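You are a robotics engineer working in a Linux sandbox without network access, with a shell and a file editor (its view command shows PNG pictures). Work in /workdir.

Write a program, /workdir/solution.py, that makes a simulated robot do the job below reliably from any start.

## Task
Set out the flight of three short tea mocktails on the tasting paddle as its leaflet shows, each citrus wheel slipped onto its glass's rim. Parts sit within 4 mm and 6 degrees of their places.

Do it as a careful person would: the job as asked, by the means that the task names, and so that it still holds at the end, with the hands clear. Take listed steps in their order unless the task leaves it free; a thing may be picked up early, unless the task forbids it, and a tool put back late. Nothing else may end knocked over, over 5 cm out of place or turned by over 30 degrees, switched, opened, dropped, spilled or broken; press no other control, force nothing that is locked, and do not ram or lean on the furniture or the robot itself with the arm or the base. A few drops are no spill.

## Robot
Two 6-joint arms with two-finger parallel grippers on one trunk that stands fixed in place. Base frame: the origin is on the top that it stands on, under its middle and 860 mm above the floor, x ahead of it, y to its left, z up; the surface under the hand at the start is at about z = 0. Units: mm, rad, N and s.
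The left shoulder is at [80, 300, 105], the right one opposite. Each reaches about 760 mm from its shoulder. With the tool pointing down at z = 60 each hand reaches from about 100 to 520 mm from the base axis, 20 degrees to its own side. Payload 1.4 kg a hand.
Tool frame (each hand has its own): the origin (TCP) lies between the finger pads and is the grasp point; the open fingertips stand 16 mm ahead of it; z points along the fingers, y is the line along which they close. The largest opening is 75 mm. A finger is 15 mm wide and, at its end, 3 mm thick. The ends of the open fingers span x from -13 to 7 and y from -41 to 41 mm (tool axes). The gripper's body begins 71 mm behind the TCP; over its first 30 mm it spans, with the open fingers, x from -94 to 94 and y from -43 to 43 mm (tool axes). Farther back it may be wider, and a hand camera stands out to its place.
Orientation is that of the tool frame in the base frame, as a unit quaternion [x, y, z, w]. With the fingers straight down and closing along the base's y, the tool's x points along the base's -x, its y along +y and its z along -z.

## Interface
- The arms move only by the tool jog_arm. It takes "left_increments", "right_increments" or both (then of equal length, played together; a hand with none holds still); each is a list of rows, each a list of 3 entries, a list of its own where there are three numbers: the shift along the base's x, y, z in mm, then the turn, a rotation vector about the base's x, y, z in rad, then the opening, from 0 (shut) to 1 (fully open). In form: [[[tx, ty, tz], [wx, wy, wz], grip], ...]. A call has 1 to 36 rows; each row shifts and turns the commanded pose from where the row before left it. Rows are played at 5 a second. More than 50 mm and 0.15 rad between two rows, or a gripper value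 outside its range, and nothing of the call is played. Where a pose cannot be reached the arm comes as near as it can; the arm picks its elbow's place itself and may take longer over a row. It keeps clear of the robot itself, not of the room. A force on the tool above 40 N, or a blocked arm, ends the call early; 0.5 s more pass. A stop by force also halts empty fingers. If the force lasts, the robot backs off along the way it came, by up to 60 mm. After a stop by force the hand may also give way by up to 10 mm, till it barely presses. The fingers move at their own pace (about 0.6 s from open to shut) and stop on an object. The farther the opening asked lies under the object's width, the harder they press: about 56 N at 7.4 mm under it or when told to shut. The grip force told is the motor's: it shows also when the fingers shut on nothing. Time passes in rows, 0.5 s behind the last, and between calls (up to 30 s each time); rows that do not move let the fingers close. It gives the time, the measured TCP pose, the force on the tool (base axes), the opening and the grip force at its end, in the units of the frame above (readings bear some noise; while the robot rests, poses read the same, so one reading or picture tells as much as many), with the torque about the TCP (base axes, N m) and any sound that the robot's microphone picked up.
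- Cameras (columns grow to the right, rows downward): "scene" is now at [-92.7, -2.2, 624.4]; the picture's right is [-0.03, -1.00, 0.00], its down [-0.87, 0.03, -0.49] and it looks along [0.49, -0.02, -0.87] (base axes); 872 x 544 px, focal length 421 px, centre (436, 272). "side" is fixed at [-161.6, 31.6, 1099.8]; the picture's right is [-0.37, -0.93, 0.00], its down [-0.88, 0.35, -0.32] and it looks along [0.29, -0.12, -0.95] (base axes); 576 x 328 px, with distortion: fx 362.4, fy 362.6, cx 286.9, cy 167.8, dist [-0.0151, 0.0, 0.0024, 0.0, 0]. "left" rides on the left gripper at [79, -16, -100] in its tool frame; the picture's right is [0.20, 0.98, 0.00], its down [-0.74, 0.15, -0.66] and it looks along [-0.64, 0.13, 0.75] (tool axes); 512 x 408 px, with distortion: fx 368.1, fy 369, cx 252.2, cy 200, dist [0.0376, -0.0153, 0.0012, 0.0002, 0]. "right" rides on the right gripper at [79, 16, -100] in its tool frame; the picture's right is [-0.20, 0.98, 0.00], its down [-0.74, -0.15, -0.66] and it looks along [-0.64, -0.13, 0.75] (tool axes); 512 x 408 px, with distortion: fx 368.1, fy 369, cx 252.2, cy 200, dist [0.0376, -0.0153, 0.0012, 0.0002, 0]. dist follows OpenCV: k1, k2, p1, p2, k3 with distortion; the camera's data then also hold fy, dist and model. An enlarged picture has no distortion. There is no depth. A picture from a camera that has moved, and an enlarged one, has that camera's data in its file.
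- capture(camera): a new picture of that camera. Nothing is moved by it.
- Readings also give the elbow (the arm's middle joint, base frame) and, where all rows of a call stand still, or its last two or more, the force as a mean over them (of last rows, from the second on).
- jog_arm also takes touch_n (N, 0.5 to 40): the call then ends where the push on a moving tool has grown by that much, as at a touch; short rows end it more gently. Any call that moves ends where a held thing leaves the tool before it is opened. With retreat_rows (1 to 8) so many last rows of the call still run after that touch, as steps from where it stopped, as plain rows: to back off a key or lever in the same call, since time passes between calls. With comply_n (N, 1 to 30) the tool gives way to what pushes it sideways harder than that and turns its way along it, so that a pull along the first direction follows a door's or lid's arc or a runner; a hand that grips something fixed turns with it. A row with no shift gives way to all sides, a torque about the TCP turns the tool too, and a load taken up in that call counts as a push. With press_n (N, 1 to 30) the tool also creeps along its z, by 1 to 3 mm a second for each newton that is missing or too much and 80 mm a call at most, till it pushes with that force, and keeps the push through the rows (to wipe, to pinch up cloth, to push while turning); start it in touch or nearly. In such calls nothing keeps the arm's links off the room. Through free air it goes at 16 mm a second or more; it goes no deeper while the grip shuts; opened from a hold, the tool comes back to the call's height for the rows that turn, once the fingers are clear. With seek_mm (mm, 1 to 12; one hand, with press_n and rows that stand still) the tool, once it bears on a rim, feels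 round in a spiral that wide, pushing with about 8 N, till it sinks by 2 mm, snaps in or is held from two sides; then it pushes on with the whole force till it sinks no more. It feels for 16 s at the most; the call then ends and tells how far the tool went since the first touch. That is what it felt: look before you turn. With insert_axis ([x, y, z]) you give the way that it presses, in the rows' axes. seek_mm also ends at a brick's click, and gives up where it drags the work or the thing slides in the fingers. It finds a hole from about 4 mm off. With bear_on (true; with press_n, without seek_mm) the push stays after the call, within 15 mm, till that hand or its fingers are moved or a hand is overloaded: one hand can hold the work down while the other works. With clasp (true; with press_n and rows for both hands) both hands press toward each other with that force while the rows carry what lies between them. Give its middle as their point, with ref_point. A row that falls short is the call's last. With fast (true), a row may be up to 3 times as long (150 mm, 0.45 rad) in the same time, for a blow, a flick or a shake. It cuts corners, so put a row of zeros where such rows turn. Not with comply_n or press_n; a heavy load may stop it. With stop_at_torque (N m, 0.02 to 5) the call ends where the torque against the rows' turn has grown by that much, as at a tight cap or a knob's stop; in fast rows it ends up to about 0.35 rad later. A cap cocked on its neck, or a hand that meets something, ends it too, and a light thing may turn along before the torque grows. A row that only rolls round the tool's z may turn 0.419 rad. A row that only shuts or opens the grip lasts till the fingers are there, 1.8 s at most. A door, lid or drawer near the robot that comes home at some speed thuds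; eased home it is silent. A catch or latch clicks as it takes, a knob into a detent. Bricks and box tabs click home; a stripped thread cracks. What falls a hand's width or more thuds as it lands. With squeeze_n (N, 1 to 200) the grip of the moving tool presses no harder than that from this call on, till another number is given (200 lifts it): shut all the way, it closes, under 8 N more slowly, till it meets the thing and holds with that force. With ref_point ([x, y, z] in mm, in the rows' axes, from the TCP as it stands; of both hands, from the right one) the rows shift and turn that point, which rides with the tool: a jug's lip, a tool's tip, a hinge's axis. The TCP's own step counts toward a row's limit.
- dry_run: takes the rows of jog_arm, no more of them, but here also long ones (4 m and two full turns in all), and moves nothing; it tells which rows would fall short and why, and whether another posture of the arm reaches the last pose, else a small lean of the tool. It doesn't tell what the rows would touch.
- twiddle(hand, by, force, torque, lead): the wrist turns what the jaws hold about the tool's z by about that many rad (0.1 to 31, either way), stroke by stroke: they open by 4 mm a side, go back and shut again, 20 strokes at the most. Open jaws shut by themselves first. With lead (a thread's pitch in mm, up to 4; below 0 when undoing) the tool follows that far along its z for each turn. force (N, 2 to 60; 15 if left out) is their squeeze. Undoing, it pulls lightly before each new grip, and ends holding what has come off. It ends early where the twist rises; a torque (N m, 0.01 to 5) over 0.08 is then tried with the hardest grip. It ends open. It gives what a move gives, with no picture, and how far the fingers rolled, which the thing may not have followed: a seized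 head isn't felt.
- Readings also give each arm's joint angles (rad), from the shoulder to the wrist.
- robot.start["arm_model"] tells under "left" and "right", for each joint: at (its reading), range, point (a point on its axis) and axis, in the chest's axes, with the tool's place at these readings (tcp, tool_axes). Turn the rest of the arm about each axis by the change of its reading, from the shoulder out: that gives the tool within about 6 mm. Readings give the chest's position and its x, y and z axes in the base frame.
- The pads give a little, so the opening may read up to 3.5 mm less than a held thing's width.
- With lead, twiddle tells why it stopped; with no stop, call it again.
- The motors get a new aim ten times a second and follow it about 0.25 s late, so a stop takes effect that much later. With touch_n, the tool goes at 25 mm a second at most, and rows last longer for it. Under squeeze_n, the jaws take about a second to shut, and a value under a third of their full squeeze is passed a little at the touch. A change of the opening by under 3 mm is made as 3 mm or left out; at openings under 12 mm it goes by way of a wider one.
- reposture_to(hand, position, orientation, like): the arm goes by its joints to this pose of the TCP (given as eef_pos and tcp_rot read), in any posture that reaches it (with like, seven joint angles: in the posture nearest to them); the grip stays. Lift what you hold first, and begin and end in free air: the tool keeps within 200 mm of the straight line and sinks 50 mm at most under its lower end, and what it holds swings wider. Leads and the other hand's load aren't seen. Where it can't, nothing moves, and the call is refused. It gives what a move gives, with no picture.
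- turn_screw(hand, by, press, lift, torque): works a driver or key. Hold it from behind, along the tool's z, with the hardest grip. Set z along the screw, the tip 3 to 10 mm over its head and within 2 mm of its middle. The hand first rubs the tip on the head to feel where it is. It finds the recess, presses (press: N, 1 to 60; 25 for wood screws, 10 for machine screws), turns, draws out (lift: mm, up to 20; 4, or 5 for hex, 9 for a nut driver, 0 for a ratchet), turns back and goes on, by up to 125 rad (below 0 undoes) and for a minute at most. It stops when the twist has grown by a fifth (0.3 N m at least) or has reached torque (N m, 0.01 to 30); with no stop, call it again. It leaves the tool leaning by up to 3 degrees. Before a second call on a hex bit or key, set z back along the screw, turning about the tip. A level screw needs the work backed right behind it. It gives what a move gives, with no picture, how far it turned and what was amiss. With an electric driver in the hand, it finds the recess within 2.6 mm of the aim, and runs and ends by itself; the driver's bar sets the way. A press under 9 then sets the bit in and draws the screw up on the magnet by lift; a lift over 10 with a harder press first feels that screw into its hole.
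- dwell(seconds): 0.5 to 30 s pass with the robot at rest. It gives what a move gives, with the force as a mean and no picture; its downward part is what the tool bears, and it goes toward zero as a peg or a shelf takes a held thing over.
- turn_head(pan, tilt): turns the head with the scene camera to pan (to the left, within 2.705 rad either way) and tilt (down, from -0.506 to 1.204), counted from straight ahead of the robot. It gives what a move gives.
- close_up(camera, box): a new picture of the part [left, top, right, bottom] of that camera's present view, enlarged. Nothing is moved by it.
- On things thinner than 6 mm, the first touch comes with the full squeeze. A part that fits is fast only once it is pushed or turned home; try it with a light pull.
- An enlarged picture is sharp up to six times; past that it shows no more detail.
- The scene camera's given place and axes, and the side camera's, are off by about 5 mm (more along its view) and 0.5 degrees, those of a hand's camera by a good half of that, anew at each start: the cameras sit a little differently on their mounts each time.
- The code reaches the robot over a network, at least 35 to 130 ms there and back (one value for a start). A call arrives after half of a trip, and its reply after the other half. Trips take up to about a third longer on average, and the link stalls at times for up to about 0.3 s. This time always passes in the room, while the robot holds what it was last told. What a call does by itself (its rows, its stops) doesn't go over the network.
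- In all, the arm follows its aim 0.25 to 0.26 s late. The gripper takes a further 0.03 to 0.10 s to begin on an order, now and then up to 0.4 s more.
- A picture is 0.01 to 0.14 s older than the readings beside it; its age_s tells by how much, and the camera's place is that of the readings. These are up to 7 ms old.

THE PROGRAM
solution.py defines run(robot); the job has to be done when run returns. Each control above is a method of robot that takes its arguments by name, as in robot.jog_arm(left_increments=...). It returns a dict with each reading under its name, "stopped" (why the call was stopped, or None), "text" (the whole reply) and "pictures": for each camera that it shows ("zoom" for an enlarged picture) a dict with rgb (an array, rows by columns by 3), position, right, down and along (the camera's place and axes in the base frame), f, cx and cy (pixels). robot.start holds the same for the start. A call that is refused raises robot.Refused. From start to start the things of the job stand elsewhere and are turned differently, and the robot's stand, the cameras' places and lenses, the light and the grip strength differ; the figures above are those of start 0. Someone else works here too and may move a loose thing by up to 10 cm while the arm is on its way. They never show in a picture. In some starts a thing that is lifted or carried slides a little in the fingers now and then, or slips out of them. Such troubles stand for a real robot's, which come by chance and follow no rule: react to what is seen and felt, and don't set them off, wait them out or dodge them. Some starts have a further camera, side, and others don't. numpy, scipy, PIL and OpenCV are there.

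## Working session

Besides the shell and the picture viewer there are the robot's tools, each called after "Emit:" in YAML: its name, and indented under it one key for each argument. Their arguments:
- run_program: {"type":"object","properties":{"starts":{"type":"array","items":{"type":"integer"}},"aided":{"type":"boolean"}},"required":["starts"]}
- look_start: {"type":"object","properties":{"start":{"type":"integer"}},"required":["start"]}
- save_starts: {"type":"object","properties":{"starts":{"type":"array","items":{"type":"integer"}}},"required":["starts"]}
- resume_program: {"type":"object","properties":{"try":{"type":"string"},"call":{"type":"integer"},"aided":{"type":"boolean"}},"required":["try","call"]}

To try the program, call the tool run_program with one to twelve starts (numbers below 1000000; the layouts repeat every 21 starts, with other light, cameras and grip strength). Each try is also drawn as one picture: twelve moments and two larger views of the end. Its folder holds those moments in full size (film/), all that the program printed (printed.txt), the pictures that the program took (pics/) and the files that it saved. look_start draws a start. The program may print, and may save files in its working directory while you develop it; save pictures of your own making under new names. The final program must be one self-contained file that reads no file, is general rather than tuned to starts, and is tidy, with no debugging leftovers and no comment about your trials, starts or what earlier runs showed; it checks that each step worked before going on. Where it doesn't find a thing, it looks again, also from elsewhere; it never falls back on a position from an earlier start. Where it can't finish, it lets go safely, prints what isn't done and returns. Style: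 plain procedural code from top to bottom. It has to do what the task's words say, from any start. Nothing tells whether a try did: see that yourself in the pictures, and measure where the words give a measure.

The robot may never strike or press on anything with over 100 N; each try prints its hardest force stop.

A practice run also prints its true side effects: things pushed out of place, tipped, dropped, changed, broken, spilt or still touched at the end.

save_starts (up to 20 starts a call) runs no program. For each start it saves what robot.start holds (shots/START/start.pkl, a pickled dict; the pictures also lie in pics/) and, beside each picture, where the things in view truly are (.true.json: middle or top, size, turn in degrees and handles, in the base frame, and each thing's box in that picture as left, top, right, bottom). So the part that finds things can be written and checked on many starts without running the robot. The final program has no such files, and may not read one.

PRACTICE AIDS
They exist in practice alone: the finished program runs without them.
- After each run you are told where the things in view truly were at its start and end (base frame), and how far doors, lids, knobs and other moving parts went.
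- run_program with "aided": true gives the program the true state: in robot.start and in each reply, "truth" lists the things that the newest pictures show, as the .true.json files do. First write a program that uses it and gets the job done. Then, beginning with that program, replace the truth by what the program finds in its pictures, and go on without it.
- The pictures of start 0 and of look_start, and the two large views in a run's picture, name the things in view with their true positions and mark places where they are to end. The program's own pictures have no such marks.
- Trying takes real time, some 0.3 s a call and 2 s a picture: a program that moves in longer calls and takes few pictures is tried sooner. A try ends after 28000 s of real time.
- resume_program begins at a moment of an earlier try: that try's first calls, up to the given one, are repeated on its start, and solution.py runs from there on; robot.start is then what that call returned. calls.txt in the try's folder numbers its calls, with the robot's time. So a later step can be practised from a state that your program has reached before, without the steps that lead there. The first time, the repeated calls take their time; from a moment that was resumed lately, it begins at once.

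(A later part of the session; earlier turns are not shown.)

```bash
cd /workdir; cat dev/p3_est.py dev/p4_see.py
```

```text
# ---------------------------------------------------------------- the common estimate
# world.x holds small corrections, in named blocks, and world.cov how uncertain they are.

JOINT_PLAY = np.array([3.0, 3.5, 3.0, 5.0, 6.0, 6.0]) / 1000


def spread(shift, turn):
    """Standard deviations of a pose, from mm and degrees (one value or three for each)."""
    return np.r_[np.broadcast_to(shift, 3), np.broadcast_to(turn, 3) * DEG]


def set_block(world, name, deviations):
    """Starts a block anew: no correction, this uncertainty, and no ties to the others."""
    if name not in world.blocks:
        world.blocks[name] = len(world.x) + np.arange(len(deviations))
        world.x, world.cov = np.pad(world.x, (0, len(deviations))), np.pad(world.cov, (0, len(deviations)))
    block = world.blocks[name]
    world.x[block] = world.cov[block, :] = world.cov[:, block] = 0
    world.cov[block, block] = np.square(deviations)


def loosen(world, name, deviations, about=np.eye(4)):
    """Adds uncertainty to a block; for a pose, along and about the axes of a frame within it."""
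    turn, block = about[:3, :3], world.blocks[name]
    effects = np.block([[turn, np.cross(about[:3, 3], turn.T).T], [0 * turn, turn]]) * deviations
    world.cov[np.ix_(block, block)] += effects @ effects.T


def put(world, thing, parent, pose, deviations):
    """Notes that a thing is at this pose in its parent: None (the table), a hand or the paddle."""
    thing.parent, thing.pose, thing.lost = parent, pose, False
    set_block(world, thing.name, deviations)


def arm_model(world, hand, x=None):
    """Where an arm's foot truly stands, and what has to be added to its joints' readings."""
    x = world.x if x is None else x
    return Record(hand=hand, foot=FEET[hand] @ nudge(x[world.blocks[hand + " foot"]]),
                  errors=x[world.blocks[hand + " zero"]] + x[world.blocks[hand + " play"]])


def pose_of(world, name, x=None):
    """Where a hand or a thing truly is."""
    x = world.x if x is None else x
    if name is None:
        return np.eye(4)
    if name in SIDE:
        model = arm_model(world, name, x)
        return forward(model.foot, world.arms[name].joints + model.errors)
    thing = world.things[name]
    return pose_of(world, thing.parent, x) @ thing.pose @ nudge(x[world.blocks[name]])


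def camera_pose(world, camera, x=None):
    x = world.x if x is None else x
    mount = world.cameras[camera].mount @ nudge(x[world.blocks[camera + " camera"]])
    return pose_of(world, camera if camera in SIDE else None, x) @ mount


def sensitivity(world, relative):
    """A pose that depends on the estimate, and its change (in its own axes) with each entry."""
    pose = relative(world.x)
    back, slopes = inv(pose), np.zeros((6, len(world.x)))
    for index in range(len(world.x)):
        x = world.x.copy()
        x[index] += 1e-6
        change = (back @ relative(x) - np.eye(4)) / 1e-6
        slopes[:, index] = np.r_[change[:3, 3], change[2, 1], change[0, 2], change[1, 0]]
    return pose, slopes


def update(world, slopes, information, pull):
    """A Kalman step for evidence about slopes @ x, given as information and information @ error."""
    gain = world.cov @ slopes.T @ inv(np.eye(len(pull)) + information @ slopes @ world.cov @ slopes.T)
    world.x += gain @ pull
    world.cov -= gain @ information @ slopes @ world.cov
    world.cov = (world.cov + world.cov.T) / 2


def read_joints(hand, reply):
    """The joint readings in this program's signs, sharpened by the finer reading of the tool's place."""
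    swing, shoulder, _, elbow, pitch, yaw, roll = reply[hand + "_joint angles"]
    joints = np.array([-SIDE[hand] * swing, shoulder, elbow, pitch, SIDE[hand] * (np.pi / 2 - yaw), -SIDE[hand] * roll])
    place = forward(FEET[hand], joints)[:3, 3]
    effects = np.array([forward(FEET[hand], joints + step)[:3, 3] - place for step in np.eye(6) / 1000]) * 1000
    return joints + effects @ np.linalg.solve(effects.T @ effects + 150 ** 2 * np.eye(3), reply[hand + "_eef_pos"] - place)


def note_readings(world, reply):
    for hand, arm in world.arms.items():
        joints = read_joints(hand, reply)
        moved = abs(joints - arm.joints)
        kept = np.exp(-np.maximum(moved - 0.001, 0) / 0.02)
        play = world.blocks[hand + " play"]
        world.x[play] *= kept
        world.cov[play, :] *= kept[:, None]
        world.cov[:, play] *= kept
        loosen(world, hand + " play", JOINT_PLAY * np.sqrt(1 - kept ** 2))
        arm.joints, arm.width = joints, reply[hand + "_width"]


def given_pose(picture):
    pose = np.eye(4)
    pose[:3, :3] = Rotation.from_matrix(np.array([picture[axis] for axis in ("right", "down", "along")]).T).as_matrix()
    pose[:3, 3] = picture["position"]
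    return pose


def new_world(robot):
    world = Record(robot=robot, x=np.zeros(0), cov=np.zeros((0, 0)), blocks={}, things={}, done={}, arms={}, cameras={},
                   fixtures=list(FIXTURES), random=np.random.default_rng(0))
    for hand in SIDE:
        world.arms[hand] = Record(joints=np.zeros(6), grip=1.0)
        set_block(world, hand + " zero", np.array([1.2, 1.5, 1.5, 2.5, 2.5, 2.5]) * DEG)
        set_block(world, hand + " play", JOINT_PLAY)
        set_block(world, hand + " foot", spread((9, 9, 3), (0.7, 0.7, 0)))
        set_block(world, hand + " camera", spread(2.7, 0.35))
    set_block(world, "scene camera", spread((4, 4, 9), 0.5))
    note_readings(world, robot.start)
    for camera in ("scene", *SIDE):
        picture = robot.start["pictures"][camera]
        carrier = pose_of(world, camera if camera in SIDE else None)
        world.cameras[camera] = Record(mount=inv(carrier) @ given_pose(picture), f=picture["f"],
                                       centre=np.array([picture["cx"], picture["cy"]]),
                                       size=np.array(picture["rgb"].shape[1::-1]))
    return world


# ---------------------------------------------------------------- what stands where

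def hand_bodies(hand, tool, width, with_camera=True):
    bodies = [(tool @ frame((0, side * width / 2, 0)), body) for side in (-1, 1) for body in FINGER_SOLIDS[side]]
    return bodies + [(tool, body) for body in HAND_SOLIDS + CAMERA_SOLIDS[hand] * with_camera]


UPPER_ARM, FOREARM, WRIST = [drum([(radius, -25), (radius, length + 20)]) for radius, length in zip((38, 40, 42), LINKS)]
ARM_FOOT = drum([(44, 0), (44, 120)])
# The table, the robot's pole with its foot, and the space beyond the work area, where the leaflet leans.
FIXTURES = [(np.eye(4), body) for body in (
    box((-500, 900), (-900, 900), (-50, 0)), drum([(56, 0), (56, 40)]), box((-130, 36), (-36, 36), (0, 600)),
    solid([(x + 0.45 * z, y, z) for x in (500, 900) for y in (-900, 900) for z in (0, 500)]))]


def arm_bodies(foot, joints):
    """The arm's foot and its three links."""
    points = arm_points(foot, joints)
    pitch = np.cumsum(joints[1:4]) - [0, ELBOW_BEND, 0]
    return [(foot, ARM_FOOT)] + [(frame(points[k], joints[0] * UP) @ frame(turn=(0, pitch[k], 0)), body)
                                 for k, body in enumerate((UPPER_ARM, FOREARM, WRIST))]


def robot_bodies(world, hand, with_camera=True):
    model, arm = arm_model(world, hand), world.arms[hand]
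    return arm_bodies(model.foot, arm.joints + model.errors) + hand_bodies(hand, pose_of(world, hand), arm.width, with_camera)


def known_things(world):
    """The things whose places are known: not lost, and not on something that is lost."""
    def lost(name):
        return name in world.things and (world.things[name].lost or lost(world.things[name].parent))
    return [thing for thing in world.things.values() if not lost(thing.name)]


def thing_bodies(world, things):
    poses = [pose_of(world, thing.name) for thing in things]
    return [(pose, body) for pose, thing in zip(poses, things) for body in thing.shape.solids + thing.stand]


def hidden(points, eye, bodies, margin=1.5):
    """Which points have one of the bodies between themselves and the eye."""
    blocked = np.zeros(len(points), bool)
    for pose, body in bodies:
        back = inv(pose)
        at_eye = body.planes[:, :3] @ carried(back, eye) + body.planes[:, 3] - margin
        at_point = carried(back, points) @ body.planes[:, :3].T + body.planes[:, 3] - margin
        crossing = at_eye / (at_eye - at_point + 1e-9)
        enter = np.where(at_point < at_eye, crossing, 0).max(1)
        leave = np.where(at_point > at_eye, crossing, 1).min(1)
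        blocked |= np.maximum(enter, 0) < np.minimum(leave, 1)
    return blocked


# ---------------------------------------------------------------- pictures

def project(lens, points):
    """Pixel places of points in a camera's frame; the first pixel's middle is (0.5, 0.5)."""
    return lens.centre + lens.f * points[..., :2] / np.maximum(points[..., 2:], 1.0)


def prepared(camera, shot):
    """A picture with its map of edges: their strength by direction, as cosine and sine of twice the angle."""
    shade = np.log(cv2.GaussianBlur(shot["rgb"].astype(np.float32), (0, 0), 0.9) + 12)
    dx, dy = cv2.Scharr(shade, -1, 1, 0) / 32, cv2.Scharr(shade, -1, 0, 1) / 32
    tensor = cv2.GaussianBlur(np.dstack([(dx * dx - dy * dy).sum(2), 2 * (dx * dy).sum(2)]), (0, 0), 0.7)
    energy = norm(tensor, axis=2, keepdims=True)
    grain = max(6 * float(np.percentile(energy, 35)), 1e-4)
    return Record(camera=camera, rgb=shot["rgb"], shade=shade, f=shot["f"], centre=np.array([shot["cx"], shot["cy"]]),
                  size=np.array(shade.shape[1::-1]), tensor=tensor / grain, edges={0: tensor / (energy + grain)})


def edge_map(picture, blur):
    """The map of edges, spread out by about so many pixels."""
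    level = max(0, round(np.log2(max(blur, 0.1)) + 0.5))
    if level not in picture.edges:
        sigma = 2 ** (level - 0.5)
        picture.edges[level] = cv2.GaussianBlur(picture.edges[0], (0, 0), sigma) * np.float32(np.hypot(1, sigma / 2.5))
    return picture.edges[level]


def sample(image, pixels):
    return cv2.remap(image, (pixels - 0.5).astype(np.float32), None, cv2.INTER_LINEAR)


def take_picture(world, camera, points=None):
    """An enlarged picture that just holds these points, or the camera's whole view."""
    lens = world.cameras[camera]
    middle, half = lens.size / 2, lens.size / 2
    if points is not None:
        pixels = np.clip(project(lens, carried(inv(camera_pose(world, camera)), points)), 0, lens.size)
        share = np.clip((np.ptp(pixels, axis=0) / lens.size).max() * 1.1, 1 / 5.5, 1)
        half = lens.size * share / 2
        middle = np.clip((pixels.min(0) + pixels.max(0)) / 2, half, lens.size - half)
    reply = world.robot.close_up(camera=camera, box=[int(v) for v in np.r_[middle - half, middle + half]])
    return prepared(camera, reply["pictures"]["zoom"])


# ---------------------------------------------------------------- fitting outlines

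def drawn(picture, edge, relative):
    """An outline in a picture: pixels, normals, and how each pixel moves along its normal with the pose."""
    points = carried(relative, edge[:, :3])
    pixels = project(picture, points)
    along = unit(project(picture, points + 0.1 * edge[:, 3:] @ relative[:3, :3].T) - pixels)
    normals = np.c_[along[:, 1], -along[:, 0]]
    depth = np.maximum(points[:, 2:], 1.0)
    push = (picture.f / depth * np.c_[normals, -(normals * points[:, :2]).sum(1, keepdims=True) / depth]) @ relative[:3, :3]
    return pixels, normals, np.c_[push, np.cross(edge[:, :3], push)]


def doubled(normals):
    return np.c_[normals[:, 0] ** 2 - normals[:, 1] ** 2, 2 * normals[:, 0] * normals[:, 1]].astype(np.float32)


def moved_pixels(picture, points, relative, guesses):
    """Pixels of the points for each of many small changes of the pose."""
    moves = np.stack([np.tile(axis, (len(points), 1)) for axis in np.eye(3)] + [np.cross(axis, points) for axis in np.eye(3)])
    moves = (moves @ relative[:3, :3].T).reshape(6, -1).astype(np.float32)
    moved = (guesses.astype(np.float32) @ moves).reshape(len(guesses), -1, 3) + carried(relative, points).astype(np.float32)
    return project(picture, moved)


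def edge_scores(picture, edge, relative, guesses, blur):
    found = sample(edge_map(picture, blur), moved_pixels(picture, edge[:, :3], relative, guesses))
    return found.reshape(len(guesses), -1) @ doubled(drawn(picture, edge, relative)[1]).ravel() / len(edge)


def search_near(world, picture, edge, relative, cov):
    """The change of pose, within its uncertainty, under which the outline lies best on edges."""
    edge = edge[::len(edge) // 200 + 1]
    slopes = drawn(picture, edge, relative)[2]
    stiffness = slopes.T @ slopes / len(edge)
    reach = np.sqrt(np.trace(stiffness @ cov))
    precision = inv(cov)
    guesses = world.random.multivariate_normal(np.zeros(6), 1.5 * cov, 4000, method="cholesky")
    while True:
        reach /= 2
        scores = edge_scores(picture, edge, relative, guesses, reach / 2)
        scores -= 0.004 * ((guesses @ precision) * guesses).sum(1)
        best = guesses[np.argsort(-scores)[:40]]
        if reach < 0.7:
            return best[0]
        jitter = inv(4 * precision + stiffness * 3 / reach ** 2)
        guesses = np.vstack([best, np.repeat(best, 40, 0)
                             + world.random.multivariate_normal(np.zeros(6), jitter, 1600, method="cholesky")])


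def nearest_edges(picture, pixels, normals, reach):
    """For each pixel, the distance along its normal to the best edge nearby, and that edge's strength."""
    steps = np.linspace(-2 * reach, 2 * reach, 25)
    tensor = sample(picture.tensor, pixels[:, None] + steps[:, None] * normals[:, None])
    profile = np.sqrt(np.maximum((tensor * doubled(normals)[:, None]).sum(2), 0))
    peaks = (profile[:, 1:-1] >= profile[:, :-2]) & (profile[:, 1:-1] > profile[:, 2:])
    strength = peaks * profile[:, 1:-1] ** 2 / (profile[:, 1:-1] ** 2 + 2)
    chosen = (strength * np.exp(-0.5 * (steps[1:-1] / reach) ** 2)).argmax(1)
    before, at, after = [profile[np.arange(len(pixels)), chosen + k] for k in range(3)]
    between = np.clip(0.5 * (before - after) / (before - 2 * at + after - 1e-6), -0.5, 0.5)
    return steps[chosen + 1] + between * (steps[1] - steps[0]), strength[np.arange(len(pixels)), chosen]


def fit_outline(world, picture, outline_for, slack, relative, cov):
    """Fits an outline, starting from its pose in the camera's frame and that pose's uncertainty.

    Gives the change of pose, the evidence for the Kalman step, and the share of the outline that
    lies on edges; or None where too little of it is in view.
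    """
    cov = cov + np.diag(spread(0.05, 0.01) ** 2)
    edge = outline_for(relative)
    if len(edge) < 12:
        return None
    change = search_near(world, picture, edge, relative, cov)
    edge = outline_for(relative @ nudge(change))
    if len(edge) < 12:
        return None
    noise = np.hypot(0.7, slack * picture.f / carried(relative, edge[:, :3])[:, 2].mean())
    for reach in noise * np.array([2.0, 1.6, 1.3, 1.2]):
        pixels, normals, slopes = drawn(picture, edge, relative @ nudge(change))
        offsets, strength = nearest_edges(picture, pixels, normals, reach)
        offsets = offsets + slopes @ change
        for _ in range(3):
            weights = strength / (1 + ((offsets - slopes @ change) / noise) ** 2) ** 2
            scaled = weights / noise ** 2 / np.hypot(1, weights.sum() / 25)
            information, pull = slopes.T @ (slopes * scaled[:, None]), slopes.T @ (scaled * offsets)
            change = np.linalg.solve(information + inv(cov), pull)
    return Record(change=change, information=information, pull=pull, support=weights.mean(), count=len(edge), edge=edge)


def covers(world, camera, thing):
    """The bodies that may hide a thing from a camera."""
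    bodies = [body for hand in SIDE for body in robot_bodies(world, hand, hand != camera)]
    for other in known_things(world):
        if other is not thing and (other.kind, thing.kind) != ("glass", "ball"):
            pose = pose_of(world, other.name) @ frame(-3 * UP * (other.kind == "paddle"))
            bodies += [(pose, body) for body in other.shape.solids[:2 - (other.kind == "glass")]]
    return bodies


def visible_outline(world, picture, thing):
    """A function that gives the part of a thing's outline that is in view and not covered."""
    camera = camera_pose(world, picture.camera)
    bodies = covers(world, picture.camera, thing) + [(pose_of(world, thing.name), body) for body in thing.stand]

    def outline_for(relative):
        edge = thing.shape.outline(inv(relative)[:3, 3])
        points = carried(relative, edge[:, :3])
        pixels = project(picture, points)
        seen = (points[:, 2] > 20) & (pixels > 4).all(1) & (pixels < picture.size - 4).all(1)
        return edge[seen & ~hidden(carried(camera, points), camera[:3, 3], bodies)]
    return outline_for


def observe(world, picture, thing):
    """Fits a thing to a picture and, where the fit is good, takes it into the estimate."""
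    relative, slopes = sensitivity(world, lambda x: inv(camera_pose(world, picture.camera, x)) @ pose_of(world, thing.name, x))
    fit = fit_outline(world, picture, visible_outline(world, picture, thing), thing.shape.slack,
                      relative, slopes @ world.cov @ slopes.T)
    if fit is None or fit.support < thing.shape.least_support:
        return False
    update(world, slopes, fit.information, fit.pull)
    return True


def observe_fingers(world, picture):
    """Finds how a hand's camera sits on its mount, from the open fingers in its picture."""
    hand = picture.camera
    relative, slopes = sensitivity(world, lambda x: inv(camera_pose(world, hand, x)) @ pose_of(world, hand, x))
    fit = fit_outline(world, picture, lambda pose: fingers_outline(inv(pose)[:3, 3]), 0.15,
                      relative, slopes @ world.cov @ slopes.T)
    if fit.support < 0.45:
        return False
    update(world, slopes, fit.information, fit.pull)
    return True


def look(world, camera, things, around=None):
    """Takes a picture of these points, fits the things to it, and gives those that were seen."""
    picture = take_picture(world, camera, around)
    return [thing.name for thing in things if observe(world, picture, thing)]


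def extent(world, thing, margin):
    """Points that span a thing and a margin around it."""
    points = carried(pose_of(world, thing.name), np.vstack([body.skin for body in thing.shape.solids]))
    low, high = points.min(0) - (margin, margin, 0), points.max(0) + (margin, margin, margin / 3)
    return np.array([(x, y, z) for x in (low[0], high[0]) for y in (low[1], high[1]) for z in (low[2], high[2])])
```

```bash
cd /workdir; cat dev/p5_move.py dev/p6_find.py
```

```text
# ---------------------------------------------------------------- moving

FULL_OPENING = 75.0


def jog(world, hand, steps, rests=0, **options):
    """Plays steps of six numbers, then rests for some rows."""
    steps, grip = list(steps) + [np.zeros(6)] * rests, world.arms[hand].grip
    for first in range(0, len(steps), 36):
        rows = [[step[:3].tolist(), step[3:].tolist(), grip] for step in steps[first:first + 36]]
        reply = world.robot.jog_arm(**{hand + "_increments": rows}, **options)
        note_readings(world, reply)
        if reply["stopped"]:
            raise Trouble(f"the {hand} arm was stopped: {reply['stopped']}")


def open_to(world, hand, width):
    world.arms[hand].grip = width / FULL_OPENING
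    jog(world, hand, [], 3)


def shut(world, hand, squeeze):
    world.arms[hand].grip = 0.0
    jog(world, hand, [], 6, squeeze_n=squeeze)


def steps_between(poses):
    return np.array([np.r_[b[:3, 3] - a[:3, 3], turn_of(b @ inv(a))] for a, b in zip(poses, poses[1:])])


def joints_for(model, tool):
    """The joint readings at which the tool truly has this pose."""
    return inverse(model.foot, tool) - model.errors


def tool_at(model, joints):
    return forward(model.foot, joints + model.errors)


def follow(world, hand, path, pace):
    """Moves through these joint readings, at about pace mm a row."""
    path = [world.arms[hand].joints] + path
    aims = path[:1]
    for start, end in zip(path, path[1:]):
        steps = steps_between([forward(FEET[hand], joints) for joints in np.linspace(start, end, 9)])
        count = int(8 * max(norm(steps[:, :3], axis=1).max(), 250 * norm(steps[:, 3:], axis=1).max()) / pace) + 1
        aims += list(np.linspace(start, end, count + 1)[1:])
    jog(world, hand, steps_between([forward(FEET[hand], aim) for aim in aims]), 1)


def glide(world, hand, goal, point, way, stride, tolerance=None, turning=False, give=18.0):
    """Moves a point that rides with the tool along a way, to where it is with the tool at goal.

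    The joints jump where they turn back but run true while they keep going, so the move is made
    in short strides that each take out a share of the drift. It ends early where it is blocked.
    Gives how far the point still is from its place, along the way and aside of it.
    """
    target, asked, first = carried(goal, point), 0.0, None
    for _ in range(40):
        tool = pose_of(world, hand)
        at = carried(tool, point)
        ahead = (target - at) @ way
        aside = target - at - ahead * way
        first = ahead if first is None else first
        if ahead < 0.8 and (tolerance is None or norm(aside) < tolerance) or asked - (first - ahead) > give:
            break
        advance = np.clip(ahead, 0, stride / (1 + norm(aside) / 3))
        turn = turn_of(goal @ inv(tool))
        turn = 0.4 * turn * (turning and norm(turn) > 0.8 * DEG) / max(1, norm(turn) / 0.1)
        moved = frame(at + advance * way + 0.6 * aside / max(1, norm(aside) / 8), turn) @ frame(-at) @ tool
        step = steps_between([joints_pose(world, hand, pose) for pose in (tool, moved)])
        jog(world, hand, step)
        asked += advance
    return ahead, norm(aside)


def joints_pose(world, hand, tool):
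    """The pose that the robot reads where the tool truly has this one."""
    joints = joints_for(arm_model(world, hand), tool)
    if np.isnan(joints).any():
        raise Trouble(f"the {hand} arm is too short")
    return forward(FEET[hand], joints)


# ---------------------------------------------------------------- keeping clear

def packed(bodies):
    return Record(planes=[(body.planes @ inv(pose)).T for pose, body in bodies],
                  middles=np.array([carried(pose, body.middle) for pose, body in bodies]),
                  radii=np.array([body.radius for _, body in bodies]))


def surroundings(world, hand, without=None):
    """An arm's model, with all that it has to keep clear of while the other arm is parked."""
    things = [thing for thing in world.things.values() if thing is not without and thing.parent != hand]
    bodies = thing_bodies(world, things) + world.fixtures + [(foot, ARM_FOOT) for name, foot in FEET.items() if name != hand]
    if without is not None:
        bodies += [(pose_of(world, without.name), body) for body in without.stand]
    model = arm_model(world, hand)
    model.room = packed(bodies)
    return model


def gaps(movers, room, most=30.0):
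    """For each body in the room, how near the movers come to it."""
    found = np.full(len(room.radii), most)
    for pose, mover in movers:
        middle, points = carried(pose, mover.middle), carried(pose, mover.skin)
        for index in np.flatnonzero(norm(room.middles - middle, axis=1) - room.radii - mover.radius < found):
            planes = room.planes[index]
            if (middle @ planes[:3] + planes[3]).max() - mover.radius < found[index]:
                found[index] = min(found[index], (points @ planes[:3] + planes[3]).max(1).min())
    return found


def arm_gaps(model, joints, width, load=()):
    """The gaps around an arm, its hand and its load; the load is given in the tool's frame."""
    tool, links = tool_at(model, joints), arm_bodies(model.foot, joints + model.errors)
    movers = hand_bodies(model.hand, tool, width) + [(tool @ pose, body) for pose, body in load]
    return np.r_[gaps(movers + links[2:], model.room), gaps(movers, packed(links[:2]))]


def pose_cost(model, joints, width, load):
    """How tight and how awkward a posture is; infinite where it touches something."""
    found = arm_gaps(model, joints, width, load)
    if found.min() < 0.5:
        return np.inf
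    slant = np.arccos(-tool_at(model, joints)[2, 2]) - 10 * DEG
    return (3 * np.exp(-found[found < 30] / 4).sum() + np.exp(-joint_room(joints) / 0.05)
            + 0.1 * np.square(joints[4:]).sum() + 1.2 * slant ** 2)


def raised(model, joints, height, inward=0.0, tilt=0.0, swing=0.0):
    """Joint readings with the tool moved to a height and toward the arm's foot, leaning forward as it must."""
    joints = joints + (swing, 0, 0, 0, 0, 0)
    tool, out = tool_at(model, joints), np.array([np.cos(joints[0]), np.sin(joints[0]), 0])
    place = np.r_[tool[:2, 3] - inward * out[:2], max(height, tool[2, 3])]
    for more in np.arange(0, 70, 5) * DEG:
        found = joints_for(model, frame(place, (tilt + more) * np.cross(out, UP)) @ frame(turn=turn_of(tool)))
        if joint_room(found) > 0.03:
            return found
    return joints


def shortfall(model, path, width, load, limit):
    """By how much a path comes nearer to things than it should; more room is asked away from its ends."""
    ends = [(tool_at(model, joints)[:3, 3], arm_gaps(model, joints, width, load).min()) for joints in (path[0], path[-1])]
    worst = 0.0
    for start, end in zip(path, path[1:]):
        for joints in np.linspace(start, end, int(abs(end - start) @ (25, 25, 20, 12, 10, 6)) + 2)[1:]:
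            place = tool_at(model, joints)[:3, 3]
            wanted = min([22.0] + [0.65 * gap - 1.0 + 0.1 * norm(place - at) for at, gap in ends])
            worst = max(worst, wanted - arm_gaps(model, joints, width, load).min())
            if worst >= limit:
                return worst
    return worst


def travel(world, hand, goal):
    """Takes the arm to these joint readings, up and over all that stands on the table."""
    start, model, width = world.arms[hand].joints, surroundings(world, hand), world.arms[hand].width
    held = [thing for thing in world.things.values() if thing.parent == hand]
    load = [(inv(pose_of(world, hand)) @ pose, body) for pose, body in thing_bodies(world, held)]
    best, least = None, 8.0
    for attempt in range(300):
        height = (0, 140, 170, 200, 230, 260)[attempt] if attempt < 6 else world.random.uniform(120, 300)
        sides = []
        for joints in (start, goal):
            aside = world.random.uniform((-40, -0.2, -0.3), (100, 0.4, 0.3)) * (attempt >= 6)
            halfway = (tool_at(model, joints)[2, 3] + height) / 2
            sides.append([joints, raised(model, joints, halfway, *(world.random.uniform() * aside)),
                          raised(model, joints, height, *aside)])
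        path = sides[0] + sides[1][::-1]
        short = shortfall(model, path, width, load, least)
        if short < least:
            best, least = path, short
        if least <= attempt / 40:
            break
    if best is None:
        raise Trouble(f"no clear way for the {hand} arm")
    follow(world, hand, best[1:], 18.0 if held else 28.0)


def parked(hand, swing=125 * DEG):
    """Joint readings with the hand drawn in and raised, swung to the arm's own side."""
    return np.r_[swing * SIDE[hand], inverse(np.eye(4), frame((260, 0, 230)) @ hand_turn(0, 25 * DEG))[1:]]


def park(world, hand):
    if abs(world.arms[hand].joints - parked(hand)).max() > 0.2:
        travel(world, hand, parked(hand))


# ---------------------------------------------------------------- finding things

# Least and most hue (degrees), saturation and brightness.
COLOURS = {"red": ((-25, 0.4, 0.1), (14, 1, 1)), "orange": ((19, 0.5, 0.3), (39, 1, 1)),
           "yellow": ((31, 0.5, 0.2), (58, 1, 1)), "lemon": ((41, 0.45, 0.2), (64, 1, 1)),
           "green": ((60, 0.25, 0.1), (160, 1, 1)), "lime": ((67, 0.3, 0.1), (160, 1, 1)),
           "white": ((-60, 0, 0.4), (300, 0.24, 1)), "black": ((-60, 0, 0), (300, 0.45, 0.42))}
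TABLE_LOW, TABLE_HIGH = (0, -620), (540, 620)


def colour_mask(picture, colour):
    hsv = cv2.cvtColor(cv2.blur(picture.rgb.astype(np.float32) / 255, (3, 3)), cv2.COLOR_RGB2HSV)
    hsv[..., 0] = (hsv[..., 0] + 60) % 360 - 60
    return cv2.inRange(hsv, *np.array(COLOURS[colour], float)).astype(np.float32) / 255


def likeness(picture, thing, mask, relative, guesses, blur):
    """How well a picture shows a thing's outline and colour, for each of many changes of its pose."""
    tint, scores = np.ones(len(guesses)), np.zeros(len(guesses))
    if thing.colour:
        tint = sample(mask, moved_pixels(picture, thing.shape.patch, relative, guesses)).mean(1)
    if tint.max() > 0.4:
        edge = thing.shape.outline(inv(relative)[:3, 3])
        edge = edge[::len(edge) // 100 + 1]
        roundness = 1 - np.square(doubled(drawn(picture, edge, relative)[1]).mean(0)).sum()
        scores[tint > 0.4] = edge_scores(picture, edge, relative, guesses[tint > 0.4], blur) * np.sqrt(abs(roundness))
    return scores * np.sqrt(tint)


def likely_poses(world, picture, thing):
    """The few poses on the table at which a picture looks most like a thing, each with its score."""
    shape, back = thing.shape, inv(camera_pose(world, picture.camera))
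    mask = thing.colour and colour_mask(picture, thing.colour)
    step = 6.0 if thing.kind in ("paddle", "tray") else 3.0
    places = np.mgrid[TABLE_LOW[0]:TABLE_HIGH[0]:step, TABLE_LOW[1]:TABLE_HIGH[1]:step, 0:1].reshape(3, -1).T + shape.height * UP
    pixels = project(picture, carried(back, places))
    places = places[(pixels > 0).all(1) & (pixels < picture.size).all(1)]
    cells, scores = places[:, :2] // (40 * step) @ (1, 100), np.zeros((len(places), len(shape.turns)))
    for cell in np.unique(cells):
        for k, turn in enumerate(shape.turns):
            pose = frame(places[cells == cell].mean(0), turn * UP)
            shifts = np.pad(carried(inv(pose), places[cells == cell]), ((0, 0), (0, 3)))
            scores[cells == cell, k] = likeness(picture, thing, mask, back @ pose, shifts, 0.45 * step * picture.f / (back @ pose)[2, 3])
    best, found = scores.max(1), []
    while len(found) < 6 and best.max(initial=0) > 0.3:
        index = best.argmax()
        best[norm(places - places[index], axis=1) < 5 * step] = 0
        pose = frame(places[index], shape.turns[scores[index].argmax()] * UP)
        pose = pose @ nudge(search_near(world, picture, shape.outline(inv(back @ pose)[:3, 3]), back @ pose,
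                                        np.diag(spread((step, step, 3), (0.5, 0.5, 4)) ** 2)))
        found.append((likeness(picture, thing, mask, back @ pose, np.zeros((1, 6)), 0)[0],
                      frame((*pose[:2, 3], shape.height), yaw_of(pose) * UP)))
    return found


def find(world, pictures, thing):
    """Searches pictures for a thing whose place isn't known, and notes it where it is found."""
    taken = packed(thing_bodies(world, known_things(world)) + world.fixtures[:3] + [(foot, ARM_FOOT) for foot in FEET.values()])
    found = []
    for picture in pictures:
        eye, bodies = camera_pose(world, picture.camera)[:3, 3], covers(world, picture.camera, thing)
        for score, pose in likely_poses(world, picture, thing):
            covered = hidden(carried(pose, thing.shape.outline(carried(inv(pose), eye))[:, :3]), eye, bodies).mean()
            if covered < 0.6 and gaps([(pose, body) for body in thing.shape.solids], taken).min() > -6:
                found.append((score, pose, picture))
    for score, pose, picture in sorted(found, key=lambda entry: -entry[0]):
        put(world, thing, None, pose, spread((4, 4, 0.02), (0.01, 0.01, 4)))
        if score > thing.shape.least_score and observe(world, picture, thing):
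            return
    thing.lost = True
```

```bash
cd /workdir; cat dev/p7_job.py dev/p8_run.py dev/dbg.py dev/logw.py
```

```text
# ---------------------------------------------------------------- grasps

def tip_grip(x, z, tilt):
    """A grip with the middle of the fingertips at this point of a flat thing."""
    return frame((x, 0, z)) @ hand_turn(0, tilt * DEG) @ frame((0, 0, -15))


ANY_TURN = [frame(turn=heading * DEG * UP) for heading in range(0, 360, 15)]
ANY_TILT = [turn @ frame(turn=(0, -tilt * DEG, 0)) for turn in ANY_TURN for tilt in (-10, 5, 15, 22, 30, 40)]
HALF_TURNS = [np.eye(4), frame(turn=np.pi * UP)]
LEANS = [frame(turn=(lean * DEG, 0, 0)) for lean in (0, 2, 4)]

# For each kind of part: the tool's poses on it; the turns that leave it the same; the poses, with
# their costs, in which it may be let go at its place; its width and the fingers' openings before
# the grasp and after it; the squeeze; how far it is lifted from its stand and lowered into its place.
HANDLING = {
    "flask": Record(grips=[frame(44 * UP) @ hand_turn(0, tilt * DEG) for tilt in (-15, 0, 10, 20, 27, 34, 41, 48)],
                    turns=ANY_TURN, settings=[(turn, 0) for turn in ANY_TURN],
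                    width=38, before=60, after=52, squeeze=30, lift=12, entry=10),
    "glass": Record(grips=[frame(86 * UP) @ hand_turn(0, tilt * DEG) for tilt in (-15, 0, 10, 20, 27, 34, 41, 48)],
                    turns=ANY_TURN, settings=[(turn, 0) for turn in ANY_TURN],
                    width=58, before=75, after=72, squeeze=20, lift=12, entry=8),
    "ball": Record(grips=[hand_turn(0, 0) @ frame((1, 0, -8))], turns=ANY_TILT,
                   settings=[(frame(rise * UP) @ turn, 0.5 * rise) for turn in ANY_TILT for rise in (0, 4, 8)],
                   width=30, before=50, after=35, squeeze=12, lift=15, entry=25),
    "wheel": Record(grips=[tip_grip(tilt / 12, 8 + tilt / 12, tilt) for tilt in (0, 10, 20, 30, 40)],
                    turns=HALF_TURNS, settings=[(turn, 0) for turn in HALF_TURNS],
                    width=6, before=26, after=20, squeeze=5, lift=30, entry=23),
    "card": Record(grips=[turn @ tip_grip(x, 30, tilt) for turn in HALF_TURNS for x in (-19, -10) for tilt in (10, 20, 27, 34, 41)],
                   turns=[np.eye(4)], settings=[(lean, 0.3 * k) for k, lean in enumerate(LEANS)],
                   width=2, before=20, after=9, squeeze=15, lift=18, entry=12),
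}
STAND_OFF = 45.0
HOVER = 16.0


def backed(tool, distance):
    return tool @ frame((0, 0, -distance))


def chain_cost(model, stages, limit):
    """The summed cost of some poses, each with its opening and load; given up once it passes limit."""
    postures = [joints_for(model, tool) for tool, _, _ in stages]
    if min(joint_room(joints) for joints in postures) < 0.025:
        return np.inf
    total = 0.0
    for joints, (_, width, load) in zip(postures, stages):
        total += pose_cost(model, joints, width, load)
        if total >= limit:
            return np.inf
    return total


def best_taking(model, thing, source, grip):
    """The cheapest turn of a grip about a thing at source."""
    how, best = HANDLING[thing.kind], Record(cost=np.inf)
    for turn in how.turns:
        tool = source @ turn @ grip
        stages = [(tool, how.before, ()), (backed(tool, STAND_OFF / 2), how.before, ()),
                  (backed(tool, STAND_OFF), how.before, ()), (frame(how.lift * UP) @ tool, how.width, ())]
        cost = chain_cost(model, stages, best.cost)
        if cost < best.cost:
            best = Record(cost=cost, hand=model.hand, turn=turn, grip=grip)
    return best


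def best_setting(model, thing, place, grip):
    """The cheapest way to set a thing down at place, with the tool at grip on it."""
    how, best = HANDLING[thing.kind], Record(cost=np.inf)
    load = [(inv(grip), body) for body in thing.shape.solids]
    for setting, extra in how.settings:
        tool = place @ setting @ grip
        stages = [(tool, how.after, ()), (backed(tool, 15), how.after, ()), (backed(tool, 30), how.after, ()),
                  (frame((how.entry + HOVER) * UP) @ tool, how.width, load)]
        cost = extra + chain_cost(model, stages, best.cost - extra)
        if cost < best.cost:
            best = Record(cost=cost, setting=setting)
    return best


def best_carry(world, thing, source, place):
    """The hand and the grip that suit both the taking at source and the setting down at place."""
    best = Record(cost=np.inf)
    for hand in SIDE:
        model = surroundings(world, hand, thing)
        for grip in HANDLING[thing.kind].grips:
            taking = best_taking(model, thing, source, grip)
            if taking.cost < best.cost:
                taking.cost += best_setting(model, thing, place, grip).cost
                best = taking if taking.cost < best.cost else best
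    return best


def place_of(world, kind, column):
    """What a part goes on, and the part's pose on that."""
    x = COLUMNS[column]
    if kind in ("ball", "wheel"):
        return Record(on=world.done["glass", column].name, pose=frame({"ball": (0, 0, 78), "wheel": (27.9, 0, 88)}[kind]))
    hollow = {"flask": FLASK_WELL, "glass": GLASS_WELL, "card": SLOT}[kind]
    return Record(on="paddle", pose=frame((x, hollow.y, hollow.floor)))


def spot(world, place):
    return pose_of(world, place.on) @ place.pose


# ---------------------------------------------------------------- taking and setting down

SLIP = spread((1.2, 0.3, 1.2), (0.6, 2.5, 0.8))
FINGERTIP = (0, 0, 15)


def grip_on(world, thing):
    """The pose of the tool in the frame of the thing that it holds."""
    return inv(pose_of(world, thing.name)) @ pose_of(world, thing.parent)


def take(world, thing, plan):
    how, hand = HANDLING[thing.kind], plan.hand

    def grasp(distance):
        return backed(pose_of(world, thing.name) @ plan.turn @ plan.grip, distance)

    def sight():
        if not look(world, hand, [thing], extent(world, thing, 30)):
            raise Trouble(f"the {thing.name} is not where it was")

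    open_to(world, hand, how.before)
    model = arm_model(world, hand)
    travel(world, hand, raised(model, joints_for(model, grasp(STAND_OFF)), 145, 15))
    loosen(world, thing.name, spread((1.5, 1.5, 0), (0, 0, 1)))
    sight()
    travel(world, hand, joints_for(arm_model(world, hand), grasp(STAND_OFF)))
    for distance, tolerance in ((20, 1.2), (0, None)):
        sight()
        glide(world, hand, grasp(distance), FINGERTIP, grasp(0)[:3, 2], 5.0, tolerance, turning=distance > 0)
    shut(world, hand, how.squeeze)
    if not -4 < world.arms[hand].width - how.width < 3:
        raise Trouble(f"the fingers did not close on the {thing.name}")
    world.fixtures += [(pose_of(world, thing.name), body) for body in thing.stand]
    thing.stand = []
    put(world, thing, hand, inv(plan.grip), spread(0.1, 0.1))
    loosen(world, thing.name, SLIP, plan.grip)
    glide(world, hand, frame(how.lift * UP) @ pose_of(world, hand), FINGERTIP, UP, 4.0)


def look_at_work(world, hand, thing, marks):
    """Looks at a thing and at the marks around it, from the hand and from above."""
    seen = look(world, hand, marks + [thing], extent(world, thing, 70))
    return seen + look(world, "scene", marks + [thing], extent(world, thing, 70))


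def set_down(world, thing, place):
    how, hand = HANDLING[thing.kind], thing.parent
    marks = [world.things[name] for name in sorted({"paddle", place.on}, reverse=True)]
    look(world, hand, [thing], extent(world, thing, 15))
    plan = best_setting(surroundings(world, hand), thing, spot(world, place), grip_on(world, thing))
    if plan.cost == np.inf:
        raise Trouble(f"no way to set the {thing.name} down")

    def above(rise):
        return frame(rise * UP) @ spot(world, place) @ plan.setting @ grip_on(world, thing)

    def offset():
        return (inv(spot(world, place)) @ pose_of(world, thing.name))[:3, 3]

    def origin():
        return inv(grip_on(world, thing))[:3, 3]

    travel(world, hand, joints_for(arm_model(world, hand), above(how.entry + HOVER)))
    loosen(world, thing.name, SLIP, grip_on(world, thing))
    for attempt in range(5):
        look_at_work(world, hand, thing, marks)
        print('  offset', offset())
        if attempt and norm(offset()[:2]) < 1.0:
            break
        glide(world, hand, above(how.entry + 5), origin(), -UP, 2.0, 0.6, turning=not attempt)
    glide(world, hand, above(0), origin(), -UP, 2.0, give=4.5)
    print('  down', offset())
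    loosen(world, thing.name, SLIP, grip_on(world, thing))
    look_at_work(world, hand, thing, marks)
    print('  seat', offset())
    open_to(world, hand, how.after)
    put(world, thing, place.on, place.pose @ frame(-51 * UP * (thing.kind == "ball")), spread(1.5, 2))
    tool = pose_of(world, hand)
    glide(world, hand, backed(tool, 30), FINGERTIP, -tool[:3, 2], 5.0)
    look_at_work(world, hand, thing, marks)
    print('  left', world.x[world.blocks[thing.name]] / spread(1, 1))
    if thing.kind in ("flask", "glass"):
        put(world, thing, place.on, place.pose, spread((0.4, 0.4, 0.1), 0.1))


def viewpoint(world, hand, target, swing):
    """Joint readings for a look at a target from above, with the arm swung about this far aside from it."""
    model, foot = surroundings(world, hand), FEET[hand][:3, 3]
    for attempt in range(400):
        aside, reach, height, tilt = (swing, 300, 165, 10 * DEG) + world.random.normal(0, (0.2, 40, 20, 0.15)) * attempt / 100
        out = np.arctan2(*(target - foot)[1::-1]) - SIDE[hand] * aside
        place = foot + (reach * np.cos(out), reach * np.sin(out), height)
        joints = joints_for(model, frame(place) @ hand_turn(np.arctan2(*(target - place)[1::-1]), tilt))
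        if joint_room(joints) > 0.04 and arm_gaps(model, joints, FULL_OPENING).min() > 28:
            return joints
    raise Trouble(f"no room for the {hand} hand to look from")


def calibrate(world, hand):
    """Learns the arm's errors by looking at the paddle from several sides."""
    for swing in (0, 0.3, -0.75):
        travel(world, hand, viewpoint(world, hand, pose_of(world, "paddle")[:3, 3], swing))
        picture = take_picture(world, hand)
        observe_fingers(world, picture)
        observe(world, picture, world.things["paddle"])


STEPS = [("flask", ("red", "yellow", "green")), ("glass", None), ("ball", None),
         ("wheel", ("orange", "lemon", "lime")), ("card", ("red", "yellow", "green"))]


def run(robot):
    world = new_world(robot)
    survey(world)
    for hand in SIDE:
        calibrate(world, hand)
        park(world, hand)
    for kind, colours in STEPS:
        if kind not in ONLY: continue
        waiting = [thing for thing in world.things.values() if thing.kind == kind]
        middle = np.mean([pose_of(world, thing.name)[:3, 3] for thing in waiting], 0)
        for column in sorted(range(3), key=lambda k: -norm(spot(world, place_of(world, kind, k))[:3, 3] - middle)):
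            place = place_of(world, kind, column)
            choice = [world.things[f"{colours[column]} {kind}"]] if colours else [thing for thing in waiting if thing.parent is None]
            plans = [(best_carry(world, thing, pose_of(world, thing.name), spot(world, place)), thing) for thing in choice]
            plan, thing = min(plans, key=lambda pair: pair[0].cost)
            print('==', thing.name, column, plan.hand, round(plan.cost, 1), 'tilt', round(np.arccos(-(plan.turn @ plan.grip)[2, 2]) / DEG))
            park(world, "left" if plan.hand == "right" else "right")
            take(world, thing, plan)
            set_down(world, thing, place)
            world.done[kind, column] = thing
    for hand in SIDE:
        park(world, hand)
    take_picture(world, "scene", extent(world, world.things["paddle"], 30))

# ---- dev hooks
np.set_printoptions(suppress=True,linewidth=220,precision=1)
def kind_of(name): return name.split()[-1]
def true_pose(t):
    k=kind_of(t['name']);T=frame(t['centre'],t['yaw']*DEG*UP)
    return T@frame({'paddle':(-30,0,-9),'flask':(0,0,-48.5),'glass':(0,0,-45),'card':(0,0,-20),'wheel':(0,0,-0.3)}.get(k,(0,0,0)))
def truth_things(w,T):
    n={}
    for t in T:
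        kd=kind_of(t['name']);n[kd]=n.get(kd,0)+1
        if kd not in SHAPES: continue
        name='paddle' if kd=='paddle' else f'{kd} {n[kd]}' if kd in('glass','ball') else t['name'].split()[0]+' '+kd
        th=Record(name=name,kind=kd,shape=SHAPES[kd],stand=list(STANDS.get(kd,[])));w.things[name]=th
        P=true_pose(t)
        if kd in('glass','ball','flask'): P=frame(P[:3,3])
        put(w,th,None,P,spread((3,3,.02),(.01,.01,1)))
_FITS=[];_fit=fit_outline;_obs=observe;_glide=glide;_travel=travel;_shut=shut;_last=[None];_NP=[0];_tp=take_picture
def fit_outline(*a):
    _last[0]=_fit(*a);return _last[0]
def take_picture(*a):
    p=_tp(*a);p.call=len(_LG.L)-1;p.truth=_LG.L[-1][2].get('truth');return p
def observe(world,picture,thing):
    rel=lambda: inv(camera_pose(world,picture.camera))@pose_of(world,thing.name)
    r0=rel();ok=_obs(world,picture,thing);f=_last[0]
    if f is not None:
        _FITS.append((picture.call,thing.name,ok,project(picture,carried(r0@nudge(f.change),f.edge[:,:3])).astype('f4')))
        s=''
        T=[t for t in picture.truth or [] if kind_of(t['name'])==thing.kind]
        if T:
            c=carried(pose_of(world,thing.name),{'paddle':(30,0,9),'flask':(0,0,48.5),'glass':(0,0,45),'card':(0,0,20)}.get(thing.kind,(0,0,0)))
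            t=min(T,key=lambda t:norm(c-t['centre']));s='err %s tilt %s/%.1f'%(c-t['centre'],t['tilt'],lean_of(pose_of(world,thing.name))/DEG)
        if picture.call>8 or not ok: print('   ',picture.camera[0],thing.name,'' if ok else 'NO','%.2f/%d'%(f.support,f.count),f.change/spread(1,1),s)
    elif picture.call>8: print('   ',picture.camera[0],thing.name,'hidden')
    return ok
def glide(world,*a,**k):
    n=len(_LG.L);r=_glide(world,*a,**k);print('  glide %.1f %.1f in %d'%(*r,len(_LG.L)-n));return r
def travel(world,hand,goal):
    _travel(world,hand,goal);print('  travel',hand,pose_of(world,hand)[:3,3],'miss',pose_of(world,hand)[:3,3]-tool_at(arm_model(world,hand),goal)[:3,3])
def shut(world,hand,squeeze):
    _shut(world,hand,squeeze);print('  shut',world.arms[hand].width,_LG.L[-1][2][hand+'_grasp_force'])
# event log for offline replay of the estimator
_EV=[];_DEPTH=[0]
def _event(name,pack):
    f=globals()[name]
    def g(world,*a,**k):
        if not _DEPTH[0]: _EV.append((name,len(_LG.L)-1,pack(world,*a,**k)))
        _DEPTH[0]+=1
        try: return f(world,*a,**k)
        finally: _DEPTH[0]-=1
    globals()[name]=g
_event('note_readings',lambda w,r:None)
_event('put',lambda w,t,par,pose,dev:(t.name,t.kind,bool(t.stand),par,pose.copy(),np.array(dev)))
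_event('loosen',lambda w,n,dev,about=np.eye(4):(n,np.array(dev),about.copy()))
_event('observe',lambda w,p,t:(p.camera,p.call,t.name,w.cameras['scene'].mount))
_event('observe_fingers',lambda w,p:(p.camera,p.call))

import pickle as _pk, sys as _sys, traceback as _tb
class _Log:
    def __init__(s,robot):
        s.r=robot; s.start=robot.start; s.Refused=robot.Refused; s.L=[('start',{},s.strip(robot.start))]
    def strip(s,r):
        d=dict(r); d['pictures']={k:{a:b for a,b in v.items() if a!='rgb'} for k,v in r.get('pictures',{}).items()}; return d
    def __getattr__(s,n):
        def f(**k):
            try: r=getattr(s.r,n)(**k)
            except s.Refused as e:
                s.L.append((n,k,{'refused':str(e)})); raise
            s.L.append((n,k,s.strip(r))); return r
        return f
_run=run
def run(robot):
    lg=_Log(robot); globals()['_LG']=lg; so=_sys.stdout; fo=open('log.txt','w')
    class W:
        nl=True
        def write(s,t):
            if s.nl and t.strip(): fo.write('[%d] '%(len(lg.L)-1))
            fo.write(t); fo.flush(); s.nl=t.endswith('\n')
        def flush(s): pass
    _sys.stdout=W()
    try: _run(lg)
    except Exception:
        t=_tb.format_exc(); print(t); so.write(t[-600:])
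    finally:
        _sys.stdout=so; fo.close(); _pk.dump(lg.L,open('log.pkl','wb')); _pk.dump(globals().get('_FITS'),open('fits.pkl','wb')); _pk.dump(globals().get('_EV'),open('events.pkl','wb'))
```

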